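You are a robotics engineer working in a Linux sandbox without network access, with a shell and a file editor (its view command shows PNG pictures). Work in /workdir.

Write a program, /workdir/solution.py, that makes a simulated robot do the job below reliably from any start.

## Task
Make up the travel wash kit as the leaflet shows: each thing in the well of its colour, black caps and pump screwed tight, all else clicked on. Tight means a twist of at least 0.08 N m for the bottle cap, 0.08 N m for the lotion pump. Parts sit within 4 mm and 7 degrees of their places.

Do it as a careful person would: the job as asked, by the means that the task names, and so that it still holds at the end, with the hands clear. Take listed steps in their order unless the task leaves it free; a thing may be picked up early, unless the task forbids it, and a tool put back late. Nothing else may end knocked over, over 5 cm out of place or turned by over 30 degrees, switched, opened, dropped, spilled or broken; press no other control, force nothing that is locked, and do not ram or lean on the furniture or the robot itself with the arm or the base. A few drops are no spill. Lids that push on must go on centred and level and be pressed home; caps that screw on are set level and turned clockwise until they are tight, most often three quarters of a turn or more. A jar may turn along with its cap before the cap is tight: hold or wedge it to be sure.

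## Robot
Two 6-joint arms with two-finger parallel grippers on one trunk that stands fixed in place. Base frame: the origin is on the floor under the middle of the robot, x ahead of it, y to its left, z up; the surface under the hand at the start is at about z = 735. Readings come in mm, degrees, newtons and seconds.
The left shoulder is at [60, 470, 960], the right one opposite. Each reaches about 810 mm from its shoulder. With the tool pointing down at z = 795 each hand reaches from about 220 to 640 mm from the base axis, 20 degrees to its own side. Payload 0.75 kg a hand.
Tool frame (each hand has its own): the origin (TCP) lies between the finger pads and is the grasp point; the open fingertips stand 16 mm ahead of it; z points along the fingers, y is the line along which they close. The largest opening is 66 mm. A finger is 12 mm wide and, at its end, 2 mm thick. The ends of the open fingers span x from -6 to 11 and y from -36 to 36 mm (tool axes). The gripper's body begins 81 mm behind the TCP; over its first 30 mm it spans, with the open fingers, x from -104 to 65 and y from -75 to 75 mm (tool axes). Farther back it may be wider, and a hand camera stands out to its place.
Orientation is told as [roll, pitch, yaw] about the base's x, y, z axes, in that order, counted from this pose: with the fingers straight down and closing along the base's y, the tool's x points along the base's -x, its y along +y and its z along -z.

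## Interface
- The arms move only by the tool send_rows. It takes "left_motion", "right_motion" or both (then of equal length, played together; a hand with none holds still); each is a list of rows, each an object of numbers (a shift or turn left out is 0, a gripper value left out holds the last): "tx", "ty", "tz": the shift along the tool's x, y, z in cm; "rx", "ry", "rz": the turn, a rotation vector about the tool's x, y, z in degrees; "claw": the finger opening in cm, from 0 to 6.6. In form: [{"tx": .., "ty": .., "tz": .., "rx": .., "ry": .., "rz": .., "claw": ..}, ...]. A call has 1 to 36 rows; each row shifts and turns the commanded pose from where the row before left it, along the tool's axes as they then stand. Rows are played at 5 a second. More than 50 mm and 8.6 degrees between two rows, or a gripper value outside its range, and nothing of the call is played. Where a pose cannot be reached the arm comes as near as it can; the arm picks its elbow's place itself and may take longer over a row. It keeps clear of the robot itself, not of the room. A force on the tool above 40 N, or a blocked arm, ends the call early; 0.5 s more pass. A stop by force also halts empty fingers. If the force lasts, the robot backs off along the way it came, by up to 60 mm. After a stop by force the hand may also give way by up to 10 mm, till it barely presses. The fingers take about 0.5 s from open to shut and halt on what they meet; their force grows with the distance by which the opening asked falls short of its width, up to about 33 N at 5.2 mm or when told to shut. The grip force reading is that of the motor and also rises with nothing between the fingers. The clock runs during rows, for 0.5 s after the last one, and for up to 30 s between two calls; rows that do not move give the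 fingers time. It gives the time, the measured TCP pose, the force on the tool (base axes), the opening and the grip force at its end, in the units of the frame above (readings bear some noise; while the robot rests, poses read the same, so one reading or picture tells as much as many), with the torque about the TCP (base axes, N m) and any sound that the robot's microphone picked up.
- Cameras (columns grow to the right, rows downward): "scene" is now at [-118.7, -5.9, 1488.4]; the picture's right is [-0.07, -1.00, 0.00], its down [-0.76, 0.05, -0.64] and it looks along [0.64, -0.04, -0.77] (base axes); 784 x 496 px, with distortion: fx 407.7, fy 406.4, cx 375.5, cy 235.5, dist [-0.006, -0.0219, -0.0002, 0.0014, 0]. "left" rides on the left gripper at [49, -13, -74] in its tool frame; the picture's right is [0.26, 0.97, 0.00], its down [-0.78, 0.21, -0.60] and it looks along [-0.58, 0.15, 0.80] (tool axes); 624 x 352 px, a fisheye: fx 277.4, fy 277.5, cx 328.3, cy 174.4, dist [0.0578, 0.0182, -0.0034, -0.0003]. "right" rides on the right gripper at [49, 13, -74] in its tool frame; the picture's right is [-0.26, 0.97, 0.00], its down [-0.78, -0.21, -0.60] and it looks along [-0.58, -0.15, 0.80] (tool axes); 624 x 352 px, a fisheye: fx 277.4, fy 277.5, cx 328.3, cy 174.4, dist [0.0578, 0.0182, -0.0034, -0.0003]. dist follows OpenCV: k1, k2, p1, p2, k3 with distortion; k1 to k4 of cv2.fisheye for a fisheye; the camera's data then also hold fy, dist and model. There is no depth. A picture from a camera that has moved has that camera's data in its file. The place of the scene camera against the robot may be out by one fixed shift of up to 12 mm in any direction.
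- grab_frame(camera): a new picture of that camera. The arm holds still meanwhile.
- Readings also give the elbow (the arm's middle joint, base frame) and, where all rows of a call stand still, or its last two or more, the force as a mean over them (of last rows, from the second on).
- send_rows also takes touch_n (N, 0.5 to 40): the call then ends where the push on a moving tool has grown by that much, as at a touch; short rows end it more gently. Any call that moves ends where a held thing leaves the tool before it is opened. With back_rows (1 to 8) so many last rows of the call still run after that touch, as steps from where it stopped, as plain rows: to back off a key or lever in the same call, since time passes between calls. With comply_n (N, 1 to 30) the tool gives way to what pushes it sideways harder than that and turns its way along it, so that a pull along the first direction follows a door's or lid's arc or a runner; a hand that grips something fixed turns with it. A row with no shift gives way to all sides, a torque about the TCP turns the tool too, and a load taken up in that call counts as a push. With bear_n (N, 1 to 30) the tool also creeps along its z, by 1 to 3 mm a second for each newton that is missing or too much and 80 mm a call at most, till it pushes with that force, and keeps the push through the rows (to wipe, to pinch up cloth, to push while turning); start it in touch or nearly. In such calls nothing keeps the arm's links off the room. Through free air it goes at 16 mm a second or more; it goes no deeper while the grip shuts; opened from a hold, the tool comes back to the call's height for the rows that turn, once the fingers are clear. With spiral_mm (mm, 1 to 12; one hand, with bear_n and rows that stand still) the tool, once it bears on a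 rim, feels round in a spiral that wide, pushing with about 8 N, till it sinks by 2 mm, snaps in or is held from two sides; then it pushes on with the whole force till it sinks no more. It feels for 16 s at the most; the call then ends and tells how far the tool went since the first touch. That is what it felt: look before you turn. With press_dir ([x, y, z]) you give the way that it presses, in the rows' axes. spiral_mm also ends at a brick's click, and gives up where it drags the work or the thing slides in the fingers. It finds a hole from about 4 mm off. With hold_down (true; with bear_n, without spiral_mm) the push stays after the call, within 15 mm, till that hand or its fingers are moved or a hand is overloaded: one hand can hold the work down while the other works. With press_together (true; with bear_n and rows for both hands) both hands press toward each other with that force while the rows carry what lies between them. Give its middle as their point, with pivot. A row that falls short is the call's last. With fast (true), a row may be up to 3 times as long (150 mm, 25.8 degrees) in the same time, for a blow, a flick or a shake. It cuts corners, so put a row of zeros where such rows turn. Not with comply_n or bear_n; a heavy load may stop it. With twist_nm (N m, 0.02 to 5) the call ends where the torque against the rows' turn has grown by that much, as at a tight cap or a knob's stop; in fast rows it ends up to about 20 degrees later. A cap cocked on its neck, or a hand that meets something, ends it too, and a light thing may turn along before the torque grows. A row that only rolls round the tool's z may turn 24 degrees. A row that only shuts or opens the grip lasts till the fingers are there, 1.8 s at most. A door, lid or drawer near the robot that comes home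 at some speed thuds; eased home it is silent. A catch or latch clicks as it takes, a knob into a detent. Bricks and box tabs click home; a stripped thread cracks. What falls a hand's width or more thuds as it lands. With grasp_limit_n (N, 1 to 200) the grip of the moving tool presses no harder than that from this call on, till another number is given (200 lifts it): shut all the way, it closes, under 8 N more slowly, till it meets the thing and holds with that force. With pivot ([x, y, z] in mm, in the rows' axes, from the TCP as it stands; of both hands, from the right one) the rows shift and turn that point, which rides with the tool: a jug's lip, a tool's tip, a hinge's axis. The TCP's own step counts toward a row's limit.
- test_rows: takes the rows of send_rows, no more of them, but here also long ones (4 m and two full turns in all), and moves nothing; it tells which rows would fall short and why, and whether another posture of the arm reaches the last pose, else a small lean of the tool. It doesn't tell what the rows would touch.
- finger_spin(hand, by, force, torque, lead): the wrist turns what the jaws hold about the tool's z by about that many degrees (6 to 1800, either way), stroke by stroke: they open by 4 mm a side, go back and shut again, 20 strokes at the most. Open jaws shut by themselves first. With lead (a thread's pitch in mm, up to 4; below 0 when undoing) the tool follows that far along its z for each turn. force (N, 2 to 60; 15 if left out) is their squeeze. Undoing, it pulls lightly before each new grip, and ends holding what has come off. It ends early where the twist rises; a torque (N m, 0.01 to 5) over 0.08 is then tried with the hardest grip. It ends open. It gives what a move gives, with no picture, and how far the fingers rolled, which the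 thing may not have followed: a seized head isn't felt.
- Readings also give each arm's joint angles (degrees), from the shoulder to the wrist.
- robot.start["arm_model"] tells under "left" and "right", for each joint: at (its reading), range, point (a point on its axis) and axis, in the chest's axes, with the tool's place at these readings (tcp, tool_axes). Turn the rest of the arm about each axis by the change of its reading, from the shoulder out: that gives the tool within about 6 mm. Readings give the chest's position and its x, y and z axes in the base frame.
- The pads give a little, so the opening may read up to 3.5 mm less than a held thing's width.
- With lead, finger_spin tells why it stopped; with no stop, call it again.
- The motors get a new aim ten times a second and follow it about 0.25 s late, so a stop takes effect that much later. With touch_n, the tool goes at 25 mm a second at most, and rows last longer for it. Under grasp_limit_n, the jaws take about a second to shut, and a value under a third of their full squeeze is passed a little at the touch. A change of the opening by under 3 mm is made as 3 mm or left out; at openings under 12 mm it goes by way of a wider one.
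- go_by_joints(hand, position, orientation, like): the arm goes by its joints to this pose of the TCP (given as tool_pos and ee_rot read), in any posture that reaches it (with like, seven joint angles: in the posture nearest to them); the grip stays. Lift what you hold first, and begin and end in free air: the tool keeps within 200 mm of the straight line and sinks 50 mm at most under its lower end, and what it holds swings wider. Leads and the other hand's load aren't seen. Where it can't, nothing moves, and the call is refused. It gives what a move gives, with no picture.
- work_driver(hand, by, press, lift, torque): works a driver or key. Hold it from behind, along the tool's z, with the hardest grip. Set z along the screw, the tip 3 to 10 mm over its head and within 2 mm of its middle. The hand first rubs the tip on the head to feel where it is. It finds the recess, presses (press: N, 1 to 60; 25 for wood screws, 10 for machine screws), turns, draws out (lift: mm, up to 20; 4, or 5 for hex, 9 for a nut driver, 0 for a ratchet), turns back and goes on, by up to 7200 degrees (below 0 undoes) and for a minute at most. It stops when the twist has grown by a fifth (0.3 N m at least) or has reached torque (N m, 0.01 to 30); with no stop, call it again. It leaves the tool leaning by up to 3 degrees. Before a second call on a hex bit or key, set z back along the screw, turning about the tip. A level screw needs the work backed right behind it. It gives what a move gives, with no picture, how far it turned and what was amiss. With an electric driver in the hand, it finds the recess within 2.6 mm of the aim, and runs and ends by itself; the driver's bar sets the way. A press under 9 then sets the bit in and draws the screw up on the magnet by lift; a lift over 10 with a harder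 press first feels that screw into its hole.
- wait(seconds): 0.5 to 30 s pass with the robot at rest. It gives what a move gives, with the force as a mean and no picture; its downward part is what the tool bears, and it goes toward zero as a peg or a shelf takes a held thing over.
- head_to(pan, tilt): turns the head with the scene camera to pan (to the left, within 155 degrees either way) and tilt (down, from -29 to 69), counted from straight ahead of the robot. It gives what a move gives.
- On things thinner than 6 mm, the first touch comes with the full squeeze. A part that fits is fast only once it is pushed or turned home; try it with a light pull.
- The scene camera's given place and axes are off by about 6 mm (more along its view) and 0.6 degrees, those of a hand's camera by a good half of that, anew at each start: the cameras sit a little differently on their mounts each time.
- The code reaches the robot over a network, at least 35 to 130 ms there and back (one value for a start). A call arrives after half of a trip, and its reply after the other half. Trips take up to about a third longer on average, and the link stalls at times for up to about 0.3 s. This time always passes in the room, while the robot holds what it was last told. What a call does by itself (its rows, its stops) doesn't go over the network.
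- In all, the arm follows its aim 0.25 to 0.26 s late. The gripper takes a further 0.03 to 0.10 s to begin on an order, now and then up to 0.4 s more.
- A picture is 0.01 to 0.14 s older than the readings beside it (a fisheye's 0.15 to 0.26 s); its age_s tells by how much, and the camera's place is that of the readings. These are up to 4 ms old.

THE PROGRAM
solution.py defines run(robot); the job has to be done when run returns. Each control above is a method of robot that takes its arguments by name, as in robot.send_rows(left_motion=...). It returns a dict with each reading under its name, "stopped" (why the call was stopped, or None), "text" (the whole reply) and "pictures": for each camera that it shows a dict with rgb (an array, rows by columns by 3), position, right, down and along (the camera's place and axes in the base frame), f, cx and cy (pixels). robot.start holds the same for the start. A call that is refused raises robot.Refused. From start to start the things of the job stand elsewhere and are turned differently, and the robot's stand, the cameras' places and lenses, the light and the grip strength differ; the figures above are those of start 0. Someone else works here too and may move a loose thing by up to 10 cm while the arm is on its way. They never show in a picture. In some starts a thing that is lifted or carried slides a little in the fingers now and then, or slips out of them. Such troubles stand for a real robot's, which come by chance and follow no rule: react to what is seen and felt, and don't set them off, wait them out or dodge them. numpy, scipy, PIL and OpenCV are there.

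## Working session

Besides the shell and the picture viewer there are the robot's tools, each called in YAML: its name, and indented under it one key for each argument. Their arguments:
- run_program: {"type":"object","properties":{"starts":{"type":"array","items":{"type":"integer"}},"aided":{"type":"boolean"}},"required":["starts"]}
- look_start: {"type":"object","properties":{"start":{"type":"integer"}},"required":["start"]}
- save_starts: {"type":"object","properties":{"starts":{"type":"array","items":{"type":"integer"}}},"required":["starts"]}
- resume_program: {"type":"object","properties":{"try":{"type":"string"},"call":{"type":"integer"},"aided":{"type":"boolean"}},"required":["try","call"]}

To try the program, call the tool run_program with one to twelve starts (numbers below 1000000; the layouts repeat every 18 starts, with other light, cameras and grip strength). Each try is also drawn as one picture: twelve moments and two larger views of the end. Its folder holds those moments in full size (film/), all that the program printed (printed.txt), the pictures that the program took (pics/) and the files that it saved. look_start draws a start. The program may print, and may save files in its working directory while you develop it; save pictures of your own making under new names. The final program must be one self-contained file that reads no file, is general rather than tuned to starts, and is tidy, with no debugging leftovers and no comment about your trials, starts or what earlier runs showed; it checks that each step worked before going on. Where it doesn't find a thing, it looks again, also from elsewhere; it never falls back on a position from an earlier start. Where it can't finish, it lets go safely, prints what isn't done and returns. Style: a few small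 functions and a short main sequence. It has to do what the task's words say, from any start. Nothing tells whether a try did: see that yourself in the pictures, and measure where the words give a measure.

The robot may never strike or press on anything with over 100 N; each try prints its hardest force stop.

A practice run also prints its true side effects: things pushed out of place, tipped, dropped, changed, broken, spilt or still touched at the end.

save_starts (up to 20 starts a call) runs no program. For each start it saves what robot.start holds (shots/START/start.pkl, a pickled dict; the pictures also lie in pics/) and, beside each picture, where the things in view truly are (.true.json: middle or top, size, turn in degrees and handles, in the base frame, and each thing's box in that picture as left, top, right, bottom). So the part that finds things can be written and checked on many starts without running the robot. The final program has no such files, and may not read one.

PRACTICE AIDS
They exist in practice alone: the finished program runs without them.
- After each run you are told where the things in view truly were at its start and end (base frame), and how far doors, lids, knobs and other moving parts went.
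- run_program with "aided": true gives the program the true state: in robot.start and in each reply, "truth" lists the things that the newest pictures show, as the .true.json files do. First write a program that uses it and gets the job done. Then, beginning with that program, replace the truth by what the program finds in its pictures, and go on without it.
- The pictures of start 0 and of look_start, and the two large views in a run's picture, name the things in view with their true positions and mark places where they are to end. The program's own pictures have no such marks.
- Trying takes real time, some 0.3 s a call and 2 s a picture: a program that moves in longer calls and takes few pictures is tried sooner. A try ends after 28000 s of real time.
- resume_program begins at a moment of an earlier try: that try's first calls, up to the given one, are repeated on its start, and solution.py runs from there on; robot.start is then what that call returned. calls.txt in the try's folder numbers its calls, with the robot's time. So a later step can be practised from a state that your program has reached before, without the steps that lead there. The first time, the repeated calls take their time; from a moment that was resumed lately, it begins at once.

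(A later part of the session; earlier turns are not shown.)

```bash
cd /workdir; sed -n '/CHECKPOINT/,$p' runs/010_start0/printed.txt | cut -c1-200 | head -120
```

```text
CHECKPOINT 56 shampoo bottle t 43.9 80.3
  plan shampoo bottle 3.6 left 36 90 -23 -89 [497.15  -4.76 739.  ] True
plan time 0.11020874977111816
   travel left share 0 spare 14.3 needed 25.0 rows 26
      TEXT 57 left joints allow a turn about the tool's z of: [310.0, -30.0]
      see shampoo bottle [ 4.9   4.21 -2.2 ] [-0.14  0.14 -0.88] 0.84 171
      #o 0       TEXT 60 left joints allow a turn about the tool's z of: [310.0, -30.0]
      glide miss [-0.36 -1.21 -1.55] drift [-0.25 -0.85 -1.08] [ 1.  1.  1.  1. -1. -1.]
      see shampoo bottle [-0.62 -1.43  1.21] [0.1  0.03 0.68] 0.81 321
      #o 1       TEXT 62 left joints allow a turn about the tool's z of: [310.0, -30.0]
      glide miss [-0.64  0.38 -0.08] drift [-0.7  -0.58 -1.14] [ 1.  1.  1.  1. -1. -1.]
      see shampoo bottle [-0.15 -1.15  0.35] [-0.45 -0.01  0.59] 0.77 454
      #o 2       TEXT 64 left joints allow a turn about the tool's z of: [310.0, -30.0]
      glide miss [-1.52  0.73 -0.69] drift [-1.77 -0.07 -1.62] [ 1.  1.  1.  1. -1. -1.]
      TEXT 65 left joints allow a turn about the tool's z of: [310.0, -30.0]
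   gripped t 97.2 p [380.74 336.25 796.75] err [-0.62  0.92 -0.87] [-0.03  0.34 -0.08] e [-0.15  0.27 -0.07 -0.31  0.16  0.28] F [ 0.1  -0.81  3.05] M [-0.06  0.03  0.04] w 33.3 32.4 
      TEXT 66 left joints allow a turn about the tool's z of: [300.0, -40.0]
      see shampoo bottle [-0.02  0.79  0.49] [-0.7  -0.65 -2.02] 0.71 118
      #o 3    travel left share 0 spare 3.5 needed 25.0 rows 15
      TEXT 68 left joints allow a turn about the tool's z of: [240.0, -100.0]
      see shampoo bottle [-0.44  0.46 -0.25] [0.25 1.11 2.5 ] 0.74 122
      #o 4       caddy [ 1.32 -0.7   0.19] [-0.07  0.01 -0.02] 1.0 18
      TEXT 71 left joints allow a turn about the tool's z of: [250.0, -100.0]
      glide miss [-1.21  1.44 -5.64] drift [-0.85  1.01 -3.95] [-1. -1.  1.  1. -1. -1.]
      see shampoo bottle [0.78 0.13 0.03] [ 0.02 -0.51 -0.87] 0.7 117
      #o 5       caddy [ 1.14 -0.11 -0.26] [-0.13 -0.03 -0.06] 0.96 55
      TEXT 73 left joints allow a turn about the tool's z of: [250.0, -100.0]
      glide miss [ 0.21 -1.46  2.14] drift [-0.7  -0.01 -2.45] [-1.  1. -1.  1.  1. -1.]
      see shampoo bottle [ 0.1  -0.05 -0.03] [-0.03  0.02  0.29] 0.7 117
      #o 6       caddy [ 1.48 -0.06 -0.18] [-0.16 -0.11 -0.05] 0.97 66
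      TEXT 75 left joints allow a turn about the tool's z of: [250.0, -100.0]
      glide miss [-1.18  0.3  -0.22] drift [-1.52  0.19 -2.61] [ 1. -1.  1.  1. -1. -1.]
CHECKPOINT 75 hover t 110.0 80.3
      TEXT 76 left joints allow a turn about the tool's z of: [250.0, -100.0]
down 25 t 111.3 p [493.03  -5.59 826.12] err [-0.13 -0.12  0.26] [-0.03  0.3  -0.03] e [-0.21  0.36  0.29 -0.36  0.2   0.03] F [-0.6 -0.6  2.7] M [0.13 0.19 0.19] w 33.3 32.9 
      TEXT 77 left joints allow a turn about the tool's z of: [250.0, -90.0]
down 20 t 112.7 p [493.71  -6.11 822.82] err [ 0.55 -0.64  1.97] [-0.02  0.2  -0.23] e [ 0.12  0.32  0.06 -0.39  0.25  0.36] F [ 1.7 -1.   3.3] M [0.2  0.07 0.15] w 33.3 32.9 
      TEXT 78 left joints allow a turn about the tool's z of: [250.0, -90.0]
down 12 t 114.5 p [493.98  -6.04 813.99] err [ 0.82 -0.57  1.13] [ 0.14  0.22 -0.4 ] e [ 0.14  0.45 -0.03 -0.39  0.23  0.6 ] F [-0.9  2.4  3.7] M [0.17 0.01 0.15] w 33.3 32.8 
      TEXT 79 left joints allow a turn about the tool's z of: [250.0, -90.0]
down 4 t 116.3 p [494.14  -5.97 805.76] err [ 0.98 -0.5   1.02] [-0.03  0.23 -0.32] e [ 0.18  0.41  0.07 -0.41  0.09  0.45] F [ 4.1 -3.9  4.4] M [0.17 0.09 0.2 ] w 33.3 32.7 
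      TEXT 80 left joints allow a turn about the tool's z of: [250.0, -90.0]
down 0 t 117.6 p [494.33  -5.78 802.44] err [ 1.18 -0.31  1.71] [ 0.13  0.24 -0.4 ] e [ 0.19  0.4  -0.06 -0.45  0.26  0.71] F [ 3.1 -4.5  5.2] M [0.2  0.23 0.09] w 33.3 33.3 
      TEXT 81 left joints allow a turn about the tool's z of: [250.0, -90.0]
down -4 t 119.0 p [494.53  -6.09 802.44] err [ 1.37 -0.61  5.7 ] [ 0.06  0.15 -0.26] e [ 0.17  0.11 -0.23 -0.52  0.64  0.81] F [-4.4  5.8  7. ] M [-0.03  0.32 -0.07] w 33.3 32.8 
      see shampoo bottle [-0.49  0.28  0.18] [ 0.27 -0.25  0.44] 0.73 98
      #o 7       TEXT 83 left joints allow a turn about the tool's z of: [250.0, -90.0]
open t 120.5 p [493.53  -5.41 796.39] err [ 0.37  0.07 -0.34] [ 0.12  0.37 -0.  ] e [ 0.13  0.62 -0.13 -0.46  0.44  0.28] F [-1.19  2.39  3.93] M [0.16 0.14 0.19] w 49.4 0.1 
      TEXT 84 left joints allow a turn about the tool's z of: [250.0, -90.0]
      caddy [-0.62  0.17 -0.39] [ 0.06 -0.03  0.04] 0.94 136
      see shampoo bottle [-0.76 -0.39 -1.12] [-0.5   1.57  0.56] 0.85 141
      #o 8 in caddy [-65.31  33.95 -27.25]
   TRUTH [('wash kit caddy', [459.0, -71.0, 751.0], -89.0, 0), ('shampoo bottle', [492.0, -5.0, 780.0], 91.0, 0)]
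CHECKPOINT 86 conditioner bottle t 123.0 80.3
  plan conditioner bottle 3.3 left 0 0 -65 -40 [280.  80. 735.] False
plan time 3.621419906616211
   travel left share 0.15 spare 5.3 needed 25.0 rows 22
      TEXT 87 left joints allow a turn about the tool's z of: [150.0, -190.0]
      see conditioner bottle [ 2.4   0.23 -1.54] [-0.32 -0.22  0.29] 0.83 192
      #o 9       TEXT 90 left joints allow a turn about the tool's z of: [150.0, -190.0]
      glide miss [-0.57  0.31 -1.24] drift [-0.4   0.22 -0.87] [ 1.  1.  1. -1. -1.  1.]
      see conditioner bottle [ 0.12  0.05 -0.27] [ 0.03  0.03 -0.04] 0.81 369
      #o 10       TEXT 92 left joints allow a turn about the tool's z of: [150.0, -190.0]
      glide miss [ 0.1  -0.23 -0.83] drift [-0.33  0.06 -1.45] [ 1.  1.  1. -1. -1. -1.]
      see conditioner bottle [0.19 0.07 0.18] [-0.02 -0.07  0.06] 0.75 511
      #o 11       TEXT 94 left joints allow a turn about the tool's z of: [150.0, -190.0]
      glide miss [ 0.19 -0.29  0.09] drift [-0.19 -0.14 -1.39] [ 1.  1.  1. -1. -1.  1.]
      TEXT 95 left joints allow a turn about the tool's z of: [150.0, -190.0]
   gripped t 139.9 p [404.15 167.56 794.79] err [ 0.11 -0.37  0.1 ] [-0.19  0.02 -0.1 ] e [-0.13  0.31 -0.06 -0.05  0.07  0.1 ] F [ 0.85 -1.4   5.71] M [ 0.2  -0.04 -0.05] w 33.3 33.0 
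      TEXT 96 left joints allow a turn about the tool's z of: [150.0, -190.0]
      see conditioner bottle [-0.24 -0.16  0.46] [-0.11  0.42 -0.66] 0.89 168
      #o 12    travel left share 0.15 spare 5.0 needed 25.0 rows 11
      TEXT 98 left joints allow a turn about the tool's z of: [200.0, -150.0]
      TEXT 100 left joints allow a turn about the tool's z of: [200.0, -150.0]
      glide miss [-0.7   0.17 -1.41] drift [-0.49  0.12 -0.99] [-1.  1.  1. -1. -1. -1.]
      TEXT 101 left joints allow a turn about the tool's z of: [200.0, -150.0]
put t 150.7 p [282.89  76.85 794.74] err [-0.26 -0.28 -1.2 ] [-0.17 -0.04 -0.01] e [ 0.08  0.1   0.05 -0.21  0.1   0.12] F [ 0.1 -1.4  4.8] M [ 0.25  0.05 -0.03] w 33.3 33.5 
      TEXT 102 left joints allow a turn about the tool's z of: [200.0, -150.0]
      TEXT 103 left joints allow a turn about the tool's z of: [200.0, -150.0]
  plan conditioner bottle 1.2 right 20 90 -40 -89 [499.77 -70.68 738.51] True
plan time 0.1814877986907959
   travel left share 0 spare 6.2 needed 25.0 rows 15
      TEXT 104 left joints allow a turn about the tool's z of: [170.0, -170.0]
   travel right share 0 spare 11.0 needed 25.0 rows 21
      TEXT 106 right joints allow a turn about the tool's z of: [150.0, -200.0]
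      see conditioner bottle [ 1.65  0.8  -3.16] [ 0.07 -0.2   1.71] 0.83 186
      #o 13       TEXT 109 right joints allow a turn about the tool's z of: [150.0, -190.0]
      glide miss [-1.3   0.72 -0.03] drift [-0.91  0.51 -0.02] [-1.  1. -1.  1. -1. -1.]
      see conditioner bottle [-0.43 -0.7   1.47] [ 0.17 -0.26 -1.46] 0.8 354
      #o 14       TEXT 111 right joints allow a turn about the tool's z of: [150.0, -200.0]
      glide miss [ 0.45 -0.91 -0.92] drift [-0.6  -0.13 -0.66] [-1.  1. -1. -1. -1.  1.]
      see conditioner bottle [ 0.02 -0.46  0.35] [-0.14 -0.13 -0.27] 0.79 515
      #o 15       TEXT 113 right joints allow a turn about the tool's z of: [150.0, -200.0]
      glide miss [-0.5  -0.24 -0.71] drift [-0.94 -0.29 -1.16] [ 1.  1. -1. -1. -1.  1.]
      TEXT 114 right joints allow a turn about the tool's z of: [150.0, -200.0]
   gripped t 172.1 p [279.89  78.96 795.25] err [-0.21 -0.04 -0.5 ] [0.14 0.2  0.17] e [-0.18  0.31  0.9   0.49  0.04 -0.46] F [ -3.43 -10.97   3.32] M [-0.33  0.12 -0.09] w 33.3 32.7 
      TEXT 115 right joints allow a turn about the tool's z of: [150.0, -200.0]
      see conditioner bottle [0.63 0.89 0.06] [ 0.17  0.24 -0.11] 0.82 153
      #o 16    travel right share 0.3 spare 1.4 needed 25.0 rows 17
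      TEXT 117 right joints allow a turn about the tool's z of: [120.0, -220.0]
      see conditioner bottle [-0.58  0.25  0.09] [ 0.18  0.3  -0.61] 0.88 165
      #o 17       caddy [-0.46 -0.11  0.18] [ 0.01 -0.07 -0.03] 1.0 107
      TEXT 120 right joints allow a turn about the tool's z of: [120.0, -220.0]
      glide miss [-0.74 -0.66 -3.2 ] drift [-0.52 -0.46 -2.24] [-1.  1.  1. -1. -1.  1.]
      see conditioner bottle [-0.04  0.06  0.1 ] [ 0.05 -0.13 -0.32] 0.87 164
      #o 18       caddy [ 0.1  -0.2   0.05] [ 0.05 -0.01  0.08] 1.0 117
      TEXT 122 right joints allow a turn about the tool's z of: [120.0, -220.0]
      glide miss [-0.31 -0.08  0.79] drift [-0.73 -0.51 -1.69] [-1.  1.  1. -1. -1. -1.]
      see conditioner bottle [-0.07  0.   -0.05] [ 0.02  0.13 -0.04] 0.9 170
      #o 19       caddy [ 0.05 -0.18 -0.22] [-0.    0.07  0.  ] 1.0 121
      TEXT 124 right joints allow a turn about the tool's z of: [120.0, -220.0]
      glide miss [ 0.64 -0.68  1.32] drift [-0.29 -0.99 -0.76] [-1.  1.  1. -1. -1.  1.]
CHECKPOINT 124 hover t 159.2 185.2
      TEXT 125 right joints allow a turn about the tool's z of: [120.0, -220.0]
down 25 t 186.6 p [497.75 -70.   826.24] err [-0.28  0.81  0.21] [-0.12  0.28 -0.16] e [-0.15  0.48 -0.36  0.33  0.79 -0.16] F [2.2 1.9 3.2] M [-0.16  0.27 -0.09] w 33.3 33.7 
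      TEXT 126 right joints allow a turn about the tool's z of: [120.0, -220.0]
down 20 t 188.0 p [498.43 -69.7  825.35] err [0.41 1.11 4.33] [-0.1  -0.02  0.04] e [ 0.17  0.12 -0.42  0.18  0.96 -0.34] F [-0.9  3.3 11.9] M [-0.29  0.44 -0.11] w 33.3 33.2 
      TEXT 127 right joints allow a turn about the tool's z of: [120.0, -220.0]
down 12 t 189.9 p [500.01 -69.9  825.38] err [ 1.99  0.91 12.35] [ 0.03 -0.41  0.17] e [ 0.09 -0.62 -0.54  0.1   1.39 -0.67] F [-5.3 -4.3 15.7] M [-0.47  0.56 -0.08] w 33.3 33.0 
      TEXT 128 right joints allow a turn about the tool's z of: [120.0, -220.0]
```

```bash
cd /workdir && wc -l src/*.py dev/*.py && cat src/a_geometry.py src/b_view.py
```

```text
   138 src/a_geometry.py
   166 src/b_view.py
    64 src/c_caddy.py
    35 src/d_hand.py
    67 src/e_solid.py
    45 src/f_things.py
   138 src/g_arm.py
    67 src/h_room.py
    66 src/i_calib.py
   101 src/j_plan.py
    45 src/k_bench.py
    62 src/l_skills.py
    14 dev/a1.py
    15 dev/a2.py
    70 dev/a3.py
    33 dev/a4.py
    15 dev/a5.py
    12 dev/a6.py
    13 dev/a7.py
    35 dev/a8.py
    17 dev/a9.py
    18 dev/b1.py
    31 dev/b2.py
    45 dev/b3.py
    15 dev/b4.py
    49 dev/base0.py
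     5 dev/build.py
    24 dev/c1.py
    11 dev/c2.py
    71 dev/c3.py
    20 dev/cam0.py
     8 dev/d1.py
     8 dev/d2.py
    18 dev/d3.py
    13 dev/d4.py
     6 dev/d5.py
    25 dev/e1.py
    40 dev/e2.py
    57 dev/e3.py
    47 dev/fit0.py
    24 dev/kin0.py
    13 dev/lib.py
    20 dev/mont.py
    61 dev/x0.py
    32 dev/x1.py
    36 dev/x2.py
    19 dev/x3.py
    22 dev/x4.py
  1956 total
"""Makes up the travel wash kit in the order of its leaflet.

Lengths are in mm, angles in degrees, forces in N; poses are 4 x 4 matrices in the base frame.
"""
import copy
import itertools
from dataclasses import dataclass, field

import cv2
import numpy as np
from scipy.optimize import least_squares
from scipy.spatial.transform import Rotation

TABLE_Z = 735.0
X, Y, Z = np.eye(3)


# ---------------------------------------------------------------- poses

def pose(p=(0, 0, 0), R=np.eye(3)):
    T = np.eye(4)
    T[:3, :3], T[:3, 3] = R, p
    return T


def turn(axis, angle):
    x, y, z = axis
    K = np.array([[0, -z, y], [z, 0, -x], [-y, x, 0]])
    a = np.radians(angle)
    return np.eye(3) + np.sin(a) * K + (1 - np.cos(a)) * K @ K


def from_rotvec(v):
    angle = np.linalg.norm(v)
    return turn(v / angle, angle) if angle > 1e-9 else np.eye(3)


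def to_rotvec(R):
    return np.degrees(Rotation.from_matrix(R).as_rotvec())


def inverse(T):
    return pose(-T[:3, :3].T @ T[:3, 3], T[:3, :3].T)


def apply(T, points):
    return np.asarray(points, float) @ T[:3, :3].T + T[:3, 3]


def shifted(T, by):
    return pose(T[:3, 3] + by, T[:3, :3])


def nudged(T, step):
    """T shifted by step[:3] and turned about its own origin by step[3:], both in its own axes."""
    return T @ pose(step[:3], from_rotvec(np.asarray(step[3:6], float)))


def between(A, B, share):
    R = A[:3, :3] @ from_rotvec(to_rotvec(A[:3, :3].T @ B[:3, :3]) * share)
    return pose(A[:3, 3] + share * (B[:3, 3] - A[:3, 3]), R)


def unit(v):
    return v / (np.linalg.norm(v, axis=-1, keepdims=True) + 1e-12)


def heading(v):
    return np.degrees(np.arctan2(v[1], v[0]))


def tilt(T):
    return np.degrees(np.arccos(np.clip(T[2, 2], -1, 1)))


def gap(A, B):
    return np.linalg.norm(A[:3, 3] - B[:3, 3])


# ---------------------------------------------------------------- arm kinematics

SHOULDER = {"left": np.array([60.0, 470, 960]), "right": np.array([60.0, -470, 960])}
UPPER_ARM, FOREARM, HAND, ELBOW_SET = 305.85, 300.05, 199.65, 11.24
JOINT_LOW = np.array([-170, -100, 26, -168, -100, -170])
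JOINT_HIGH = np.array([170, 66, 174, 168, 120, 170])
DOWN = np.diag([-1.0, 1, -1])


def hand_axes(yaw, lean=0.0):
    """Tool axes with the fingers leaning from straight down toward the heading yaw."""
    return turn(Z, yaw) @ turn(Y, -lean) @ DOWN


def chain(side, q):
    """The tool's pose, and a point on and the direction of each joint's axis."""
    waist = turn(Z, q[0])
    elbow = SHOULDER[side] + waist @ turn(Y, q[1] + ELBOW_SET)[:, 2] * UPPER_ARM
    forearm = waist @ turn(Y, q[1] + q[2]) @ turn(Z, q[3])
    wrist = elbow + forearm[:, 2] * FOREARM
    R = forearm @ turn(Y, q[4]) @ turn(Z, q[5])
    points = np.array([SHOULDER[side], SHOULDER[side], elbow, wrist, wrist, wrist])
    axes = np.array([Z, waist[:, 1], waist[:, 1], forearm[:, 2], forearm[:, 1], R[:, 2]])
    return pose(wrist + R[:, 2] * HAND, R), points, axes


def forward(side, q):
    return chain(side, q)[0]


def backward(side, T, near=np.zeros(6)):
    """Joint angles for a tool pose, with the forearm's roll nearest to that in near; None if out of reach."""
    wrist = T[:3, 3] - T[:3, 2] * HAND - SHOULDER[side]
    d = np.linalg.norm(wrist)
    if not 60 < d < UPPER_ARM + FOREARM:
        return None
    slope = np.arccos(wrist[2] / d)
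    upper = np.degrees(slope - np.arccos((UPPER_ARM ** 2 + d * d - FOREARM ** 2) / (2 * UPPER_ARM * d))) - ELBOW_SET
    fore = np.degrees(slope + np.arccos((FOREARM ** 2 + d * d - UPPER_ARM ** 2) / (2 * FOREARM * d)))
    M = (turn(Z, heading(wrist)) @ turn(Y, fore)).T @ T[:3, :3]
    bend = np.degrees(np.arccos(np.clip(M[2, 2], -1, 1)))
    options = [np.array([heading(wrist), upper, fore - upper, heading(s * M[:2, 2]), s * bend,
                         heading([-s * M[2, 0], s * M[2, 1]])]) for s in (1, -1)]
    return min(options, key=lambda q: abs(q[3] - near[3]))


def joint_torques(side, q, force, at):
    """Torques (N m) that make the arm push with this force at this point."""
    _, points, axes = chain(side, q)
    return np.cross(axes, at - points) @ force / 1000


def weight_torques(side, q):
    """Torques (N m) of a kilogram in the middle of each link."""
    T, points, _ = chain(side, q)
    middles = (points[1:4] + [points[2], points[3], T[:3, 3]]) / 2
    return sum(joint_torques(side, q, -9.81 * Z, m) * (np.arange(6) < n) for m, n in zip(middles, (2, 3, 6)))


# ---------------------------------------------------------------- pictures

def picture_pose(picture):
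    axes = np.column_stack([picture["right"], picture["down"], picture["along"]])
    return pose(picture["position"], Rotation.from_matrix(axes).as_matrix())


class View:
    """A picture with its lens and the pose T of its camera."""

    def __init__(self, picture):
        self.rgb = cv2.GaussianBlur(np.asarray(picture["rgb"], np.float32), (0, 0), 0.6)
        self.size = np.array(self.rgb.shape[1::-1])
        self.T = picture_pose(picture)
        self.focal = np.array([picture["f"], picture["fy"]])
        self.centre = np.array([picture["cx"], picture["cy"]])
        self.dist = np.array(picture["dist"], float)
        self.fisheye = picture["model"] == "fisheye"
        self.clear = np.ones(self.rgb.shape[:2], np.float32)

    @property
    def eye(self):
        return self.T[:3, 3]

    def pixels(self, points):
        return self.project((points - self.eye) @ self.T[:3, :3])

    def project(self, local):
        k = self.dist
        if self.fisheye:
            r = np.hypot(local[..., 0], local[..., 1]) + 1e-9
            a = np.arctan2(r, local[..., 2])
            s = np.minimum(a * a, 2.5)
            xy = local[..., :2] * (a * (1 + s * (k[0] + s * (k[1] + s * (k[2] + s * k[3])))) / r)[..., None]
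        else:
            depth = np.maximum(local[..., 2], 1.0)
            x, y = local[..., 0] / depth, local[..., 1] / depth
            s = np.minimum(x * x + y * y, 2.0)
            grow = 1 + s * (k[0] + s * (k[1] + s * k[4]))
            xy = np.stack([x * grow + 2 * k[2] * x * y + k[3] * (s + 2 * x * x),
                           y * grow + 2 * k[3] * x * y + k[2] * (s + 2 * y * y)], -1)
        return xy * self.focal + self.centre

    def sees(self, points):
        return sample(self.clear, self.pixels(points)) > 0.99

    def paint(self, image, points, value):
        """Fills the convex hull of the points in an image."""
        uv = np.clip(self.pixels(points), -2000, 2000).astype(np.int32)
        cv2.fillConvexPoly(image, cv2.convexHull(uv), value)


def sample(image, uv):
    """Interpolated values at pixel positions of any shape; 0 outside the image."""
    flat = uv.reshape(-1, 2).astype(np.float32)
    padded = np.vstack([flat, np.zeros((512 - len(flat) % 512, 2), np.float32)]).reshape(-1, 512, 2)
    values = cv2.remap(image, padded, None, cv2.INTER_LINEAR).reshape(-1, *image.shape[2:])
    return values[:len(flat)].reshape(uv.shape[:-1] + image.shape[2:])


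# ---------------------------------------------------------------- fitting a model's edges to a picture

def find_edges(view, edges, reach, likeness=None):
    """Looks across each edge (point, direction, outward normal) for the step in the picture.

    Returns where it lies, the normal in the picture, whether the place is in sight and whether a step
    was found. With likeness, a map of the model's colour, only steps with that colour inside count.
    """
    points, along, outward = edges[:, 0], edges[:, 1], edges[:, 2]
    uv = view.pixels(points)
    tangent = unit(view.pixels(points + 0.2 * along) - uv)
    normal = tangent[:, ::-1] * [1, -1]
    normal *= np.where(np.sum(normal * (view.pixels(points + 0.2 * outward) - uv), 1) < 0, -1, 1)[:, None]
    offsets = np.arange(-reach - 2, reach + 2.01, 0.5)
    across = uv[:, None] + offsets[:, None] * normal[:, None]
    profile = sum(sample(view.rgb, across + k * tangent[:, None]) for k in (-1, 0, 1)) / 3
    step = np.linalg.norm(profile[:, 4:] - profile[:, :-4], axis=2)
    across, offsets = across[:, 2:-2], offsets[2:-2]
    peak = np.zeros(step.shape, bool)
    peak[:, 1:-1] = (step[:, 1:-1] >= step[:, 2:]) & (step[:, 1:-1] >= step[:, :-2]) & (step[:, 1:-1] > 5)
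    score = peak * np.sqrt(step) * np.exp(-0.5 * (offsets / reach) ** 2) * (sample(view.clear, across) > 0.99)
    if likeness is not None:
        inside, outside = (sample(likeness, across + k * normal[:, None]) for k in (-2, 2))
        score *= (inside > 0.15) * (inside + np.maximum(inside - outside, 0))
    best = np.clip(score.argmax(1), 1, len(offsets) - 2)
    a, b, c = (step[np.arange(len(best)), best + k] for k in (-1, 0, 1))
    offset = offsets[best] + np.clip(0.25 * (a - c) / np.minimum(a - 2 * b + c, -1e-6), -0.5, 0.5)
    in_sight = sample(view.clear, uv) > 0.99
    return uv + offset[:, None] * normal, normal, in_sight, in_sight & (score.max(1) > 0)


def unblocked(view, points, blockers):
    """Which of the points no other thing hides."""
    rays = points[:, None] + unit(view.eye - points)[:, None] * np.arange(1, 100, 4)[:, None]
    free = np.ones(len(points), bool)
    for thing in blockers:
        if len(points) and thing.distance(rays[::9, ::3]).min() < 25:
            free &= thing.distance(rays).min(1) > 1.5
    return free


def robust_fit(errors, spread, scale, start):
    """The parameters that bring errors(parameters) to zero, in spite of outliers, with a prior spread."""
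    free = np.flatnonzero(spread)
    x = np.array(start, float)
    for k in range(8):
        r = errors(x)
        if k % 4 == 0:
            J = np.column_stack([(errors(x + 0.01 * np.eye(len(x))[i]) - r) / 0.01 for i in free])
        weight = 1 / (1 + (r / scale) ** 2) / max(scale, 0.7) ** 2
        prior = np.asarray(spread, float)[free] ** -2
        x[free] -= np.linalg.solve(J.T @ (J * weight[:, None]) + np.diag(prior), J.T @ (r * weight) + prior * x[free])
    return x


def fit(views, outline, guess, spread, reaches=(6, 4, 3, 2), colour=None, blockers=()):
    """The pose at which outline(eye) lies on the pictures' edges, and the share of it that was found.

    spread tells how far the pose may be from guess along and about its own axes; 0 holds it.
    """
    T, share, count = guess, 0.0, 0
    for reach in reaches:
        matches, in_sight = [], 0
        for view in views:
            edges = outline(apply(inverse(T), view.eye))
            edges = edges[unblocked(view, apply(T, edges[:, 0]), blockers)]
            if len(edges):
                likeness = view.likeness(colour) if colour else None
                uv, normal, seen, found = find_edges(view, placed(T, edges), reach, likeness)
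                matches.append((view, edges[found, 0], uv[found], normal[found]))
                in_sight += seen.sum()
        if sum(len(m[1]) for m in matches) < 8:
            return guess, 0.0, 0

        def errors(x):
            return np.concatenate([np.sum((v.pixels(apply(nudged(guess, x), P)) - uv) * n, 1) for v, P, uv, n in matches])

        start = inverse(guess) @ T
        x = robust_fit(errors, spread, reach / 5, np.r_[start[:3, 3], to_rotvec(start[:3, :3])])
        T, count = nudged(guess, x), np.sum(np.abs(errors(x)) < 1.0)
        share = count / in_sight
    return T, share, count


def placed(T, edges):
    moved = edges @ T[:3, :3].T
    moved[:, 0] += T[:3, 3]
    return moved


def line_edges(a, b, outward, step=4.0):
    n = max(2, round(np.linalg.norm(b - a) / step) + 1)
    return np.array([[a + s * (b - a), unit(b - a), outward] for s in np.linspace(0, 1, n)])


def rectangle_edges(centre, half, corner, axes=(X, Y)):
    sides = [(s * half[i] * axes[i] + centre, (half[1 - i] - corner) * axes[1 - i], s * axes[i])
             for i in (0, 1) for s in (1, -1)]
    return np.vstack([line_edges(middle - run, middle + run, out) for middle, run, out in sides])


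def circle_edges(centre, radius, n=24):
    out = np.array([turn(Z, 360 * k / n)[:, 0] for k in range(n)])
    return np.stack([centre + radius * out, np.cross(Z, out), out], 1)
```

```bash
cd /workdir && cat src/c_caddy.py src/d_hand.py src/e_solid.py src/f_things.py
```

```text
# ---------------------------------------------------------------- the caddy
# Its frame lies in the middle of its top: x to the right, y away from the robot.

CADDY_HALF, CADDY_HEIGHT = np.array([115.0, 65.0]), 32.0
WELLS = {  # colour: x, y, half width, y of its colour bar, the bar's colour against the caddy's grey
    "green": (-66, 34, 17.55, 6.25, (0.45, 0.9, 0.45)), "orange": (0, 34, 17.55, 6.25, (1.4, 0.8, 0.4)),
    "purple": (66, 34, 17.55, 6.25, (0.8, 0.5, 1.0)), "yellow": (-80, -29, 19.5, -56.7, (1.4, 1.15, 0.45)),
    "blue": (-24, -29, 19.5, -56.7, (0.35, 0.5, 1.0)), "teal": (32, -29, 10.4, -56.7, (0.3, 0.9, 0.85)),
    "pink": (82, -29, 10.4, -56.7, (1.4, 0.7, 0.85))}


def caddy_edges():
    edges = [rectangle_edges(0 * X, CADDY_HALF, 3)]
    for x, y, half, bar_y, _ in WELLS.values():
        middle = np.array([x, y, 0.0])
        edges.append(rectangle_edges(middle, (half, half), 5) if y > 0 else circle_edges(middle, half))
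        edges.append(rectangle_edges(np.array([x, bar_y, 0.0]), (11.9, 3.4), 2.5))
    return np.vstack(edges)


CADDY_EDGES = caddy_edges()


def plane_grid(half, step):
    x, y = np.meshgrid(np.arange(-half[0], half[0] + 0.1, step), np.arange(-half[1], half[1] + 0.1, step))
    return np.stack([x, y, 0 * x], -1)


def caddy_picture(grid):
    x, y = grid[..., 0], grid[..., 1]
    picture = np.ones(grid.shape, np.float32)
    for wx, wy, half, bar_y, colour in WELLS.values():
        picture[(np.maximum(abs(x - wx), abs(y - wy)) if wy > 0 else np.hypot(x - wx, y - wy)) < half] = 0.45
        picture[(abs(x - wx) < 12) & (abs(y - bar_y) < 3.5)] = colour
    return picture


def details(picture):
    """What is left of a picture without its brightness, its colour cast and its broad shadows."""
    log = np.log(picture + 0.15 * np.median(picture) + 1e-3).astype(np.float32)
    fine = cv2.GaussianBlur(log, (0, 0), 1.0) - cv2.GaussianBlur(log, (0, 0), 5.0)
    return np.clip(2 * fine - fine.mean(2, keepdims=True), -0.4, 0.4)


def search_caddy(view, around, margin, yaws, scales):
    """The caddy's rough pose, from matching its top against the picture seen from above."""
    model = details(caddy_picture(plane_grid(CADDY_HALF, 2.0)))
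    grid = plane_grid(CADDY_HALF + margin, 2.0)
    best = (-1.0, around)
    for yaw, scale in itertools.product(yaws, scales):
        T = pose(view.eye + (around[:3, 3] - view.eye) * scale, around[:3, :3] @ turn(Z, yaw))
        uv = view.pixels(apply(T, grid))
        seen = cv2.erode(sample(view.clear, uv), np.ones((5, 5)))[..., None]
        match = cv2.matchTemplate(details(sample(view.rgb, uv)) * seen, model, cv2.TM_CCORR)
        _, score, _, (column, row) = cv2.minMaxLoc(match)
        if score > best[0]:
            best = (score, T @ pose(np.r_[2.0 * np.array([column, row]) - margin, 0]))
    return best[1]


def fit_caddy(view, guess, spread=(8, 8, 8, 5, 5, 5), reaches=(6, 4, 3, 2), blockers=()):
    return fit([view], lambda eye: CADDY_EDGES, guess, spread, reaches, blockers=blockers)


# ---------------------------------------------------------------- the fingers
# Given for the finger on the tool's +y side, with y counted from its gripping face.

FINGERTIP = np.array([4.0, 0, 12])  # the point of the tool's frame at which things are held
FINGER_PIECES = [
    [(-1, 0, 17.3), (8.9, 0, 17.3), (8.9, 1.6, 17.3), (-1, 1.6, 17.3), (-19.2, 5, -35), (14.5, 5, -35),
     (19.8, 24, -35), (-12, 24, -35)],
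    [(-19.2, 5, -35), (-25, 7, -54), (-22, 8, -60), (-12, 30, -60), (15, 5, -33), (20, 25, -34), (20, 8, -80),
     (20, 34, -80), (-5, 8, -80)],
    [(x, y, z) for x, z in ((14, -33), (21, -37), (25, -44), (25.5, -51), (22.5, -58), (14, -60)) for y in (5.5, 32)]]


def finger_points(points, width, side):
    return (np.array(points, float) + [0, width / 2, 0]) * [1, side, 1]


def finger_edges(width):
    lines = [((-2.0, 0.19, 14), (-19.13, 4.95, -35), -X), ((9.5, 2.86, 14), (16.56, 17.59, -20.3), X),
             ((1.5, 0, 17.15), (6.5, 0, 17.25), Z)]
    return np.vstack([line_edges(*finger_points([a, b], width, side), out, 2.5)
                      for a, b, out in lines for side in (1, -1)])


def hide_fingers(view, tool, width):
    """Marks what the fingers and the rim of the fisheye hide."""
    hidden = np.zeros(view.rgb.shape[:2], np.uint8)
    for piece, side in itertools.product(FINGER_PIECES, (1, -1)):
        corners = apply(tool, finger_points(piece, width, side))
        view.paint(hidden, np.linspace(corners[:, None], corners[None], 5).reshape(-1, 3), 1)
    rows, columns = np.indices(hidden.shape)
    hidden[np.hypot(columns - view.centre[0], rows - view.centre[1]) > 1.09 * view.focal[0]] = 1
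    hidden[[0, -1]] = hidden[:, [0, -1]] = 1
    view.clear = 1 - cv2.dilate(hidden, np.ones((5, 5))).astype(np.float32)


# ---------------------------------------------------------------- shapes

class Solid:
    """A stack of rings (z, half width[, corner radius[, half depth, shift along y]]) with a bore (radius, floor z)."""

    def __init__(self, *rings, bore=None):
        self.rings = np.array([(*r, *(r[1], r[1], 0)[len(r) - 2:]) for r in rings], float)
        self.bore = bore
        self.low, self.high = self.rings[[0, -1], 0]
        self.radius = self.rings[:, 1].max()
        inner = [(self.high, *[bore[0]] * 3, 0), (bore[1], *[bore[0]] * 3, 0)] if bore else []
        rings = np.array([(self.low, 0, 0, 0, 0), *self.rings, *inner, (bore[1] if bore else self.high, 0, 0, 0, 0)])
        z, half, corner, depth, shift = rings.T[..., None]
        a = np.radians(np.arange(3.75, 360, 7.5))
        x = (half - corner) * np.sign(np.cos(a)) + corner * np.cos(a)
        y = (depth - corner) * np.sign(np.sin(a)) + corner * np.sin(a) + shift
        self.corners = V = np.stack([x, y, z + 0 * x], -1)
        W = np.roll(V, -1, 1)
        N = unit(np.cross(W[1:] - V[:-1], V[1:] - W[:-1]))
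        around = np.stack([V[1:-1], W[1:-1], N[:-1], N[1:]], 2)
        upward = np.stack([V[1:], V[:-1], np.roll(N, 1, 1), N], 2)
        self.edges = np.vstack([around.reshape(-1, 4, 3), upward.reshape(-1, 4, 3)])

    def distance(self, points):
        """Roughly how far points lie outside; below 0 inside."""
        z = points[..., 2]
        levels = self.rings[:, 0] + 1e-4 * np.arange(len(self.rings))
        half, corner, depth, shift = (np.interp(z, levels, column) for column in self.rings.T[1:])
        dx, dy = abs(points[..., 0]) - half + corner, abs(points[..., 1] - shift) - depth + corner
        side = np.hypot(np.maximum(dx, 0), np.maximum(dy, 0)) + np.minimum(np.maximum(dx, dy), 0) - corner
        end = np.maximum(self.low - z, z - self.high)
        return np.where((side > 0) & (end > 0), np.hypot(side, end), np.maximum(side, end))

    def outline(self, eye):
        """The contours and sharp rims in sight from eye, as points, directions and outward normals."""
        a, b, n, m = self.edges.swapaxes(0, 1)
        facing = np.sum(n * (eye - a), 1) > 0, np.sum(m * (eye - a), 1) > 0
        convex = np.sum(np.cross(m, n) * (b - a), 1) > 0
        rim = facing[0] & facing[1] & (np.sum(n * m, 1) < 0.2) & convex
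        a, b, n, m = self.edges[(facing[0] != facing[1]) | rim].swapaxes(0, 1)
        counts = np.ceil(np.linalg.norm(b - a, axis=1) / 2.5).astype(int)
        index = np.repeat(np.arange(len(a)), counts)
        share = (np.arange(len(index)) - (np.cumsum(counts) - counts)[index] + 0.5) / counts[index]
        edges = np.stack([a[index] + share[:, None] * (b - a)[index], unit(b - a)[index], unit(n + m)[index]], 1)
        rays = edges[:, :1] + unit(eye - edges[:, :1]) * np.geomspace(0.8, 70, 22)[:, None]
        return edges[(self.distance(rays) > -0.25).all(1)]

    def hull(self):
        return self.corners[1:len(self.rings) + 1, ::4].reshape(-1, 3)


def cylinder(radius, height):
    return Solid((0, radius), (height, radius))


def box(half_x, half_y, low, high):
    return Solid((low, half_x, 0.5, half_y), (high, half_x, 0.5, half_y))


def bottle(neck):
    return Solid((0, 14.5, 2), (0.7, 16.2, 3.4), (2.5, 16.9, 4.2), (62, 16.9, 4.2), (64.8, 15.8, 3.2), (66, 13, 1),
                 (66, neck), (77.3, neck), (78, neck - 0.7), bore=(7.1, 60))


def jar(radius, shoulder, neck, height, bore):
    return Solid((0, radius - 1), (1, radius), (shoulder - 0.7, radius), (shoulder, radius - 0.7), (shoulder, neck),
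                 (height - 0.7, neck), (height, neck - 0.7), bore=(bore, 5))
# ---------------------------------------------------------------- the things of the kit
# A thing's frame lies at the bottom of its axis as it stands in the finished kit.

@dataclass(eq=False)
class Thing:
    name: str
    shape: Solid
    colour: str = ""
    width: float = 0.0        # between the fingers
    grip_from: float = 0.0    # the lowest height on it that the fingertips may have
    base: "Thing" = None      # what it goes on; None for a well
    level: float = 0.0        # its height on that when it is home
    fixing: str = "well"      # well, click or screw
    symmetry: int = 0         # degrees after which it looks the same; 0 if it is round
    T: np.ndarray = None
    done: bool = False

    @property
    def middle(self):
        return apply(self.T, Z * (self.shape.low + self.shape.high) / 2)

    def distance(self, points):
        return self.shape.distance(apply(inverse(self.T), points))


NOZZLE = Solid((0, 6.2), (6.6, 7.2), (6.6, 9.6), (11.7, 9.6), (11.7, 4), (17, 1.8))
PUMP = Solid((-43, 1), (-42, 2), (0, 2), (0, 15.5), (16.3, 15.5), (16.3, 12.2), (20.6, 12.2), (20.6, 7), (37, 7))
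POT = jar(19, 23, 16.3, 31, 13.4)


def kit():
    """The things in the order of the leaflet's steps."""
    green, orange, purple = (Thing(f"{name} bottle", bottle(neck), colour, 34, 44, level=-28, symmetry=180)
                             for name, colour, neck in (("shampoo", "green", 10.4), ("conditioner", "orange", 10.4),
                                                        ("lotion", "purple", 12.2)))
    pump = Thing("lotion pump", PUMP, "white", 31, 3, purple, 66, "screw")
    pots = [Thing(f"{name} cream pot", POT, colour, 33, 24, level=-20) for name, colour in (("day", "yellow"), ("night", "blue"))]
    handle = Thing("toothbrush handle", jar(10, 63, 8.2, 71, 4), "teal", 20, 45, level=-28)
    return [green, orange, purple,
            *(Thing("bottle nozzle", NOZZLE, "white", 19, 7, b, 71.4, "click") for b in (green, orange)), pump,
            *(Thing("bottle cap", cylinder(14, 25), "black", 28, 10, b, 66, "screw") for b in (green, orange)),
            Thing("pump cover", cylinder(15.5, 24), "lilac", 31, 10, pump, 16.3, "click"),
            *pots, handle, Thing("lip balm", cylinder(10, 62), "pink", 20, 45, level=-28),
            *(Thing("pot lid", cylinder(19.5, 11), "white", 39, 3, pot, 23, "click") for pot in pots),
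            Thing("brush cover", cylinder(11, 64), "mint", 22, 40, handle, 63, "click")]
```

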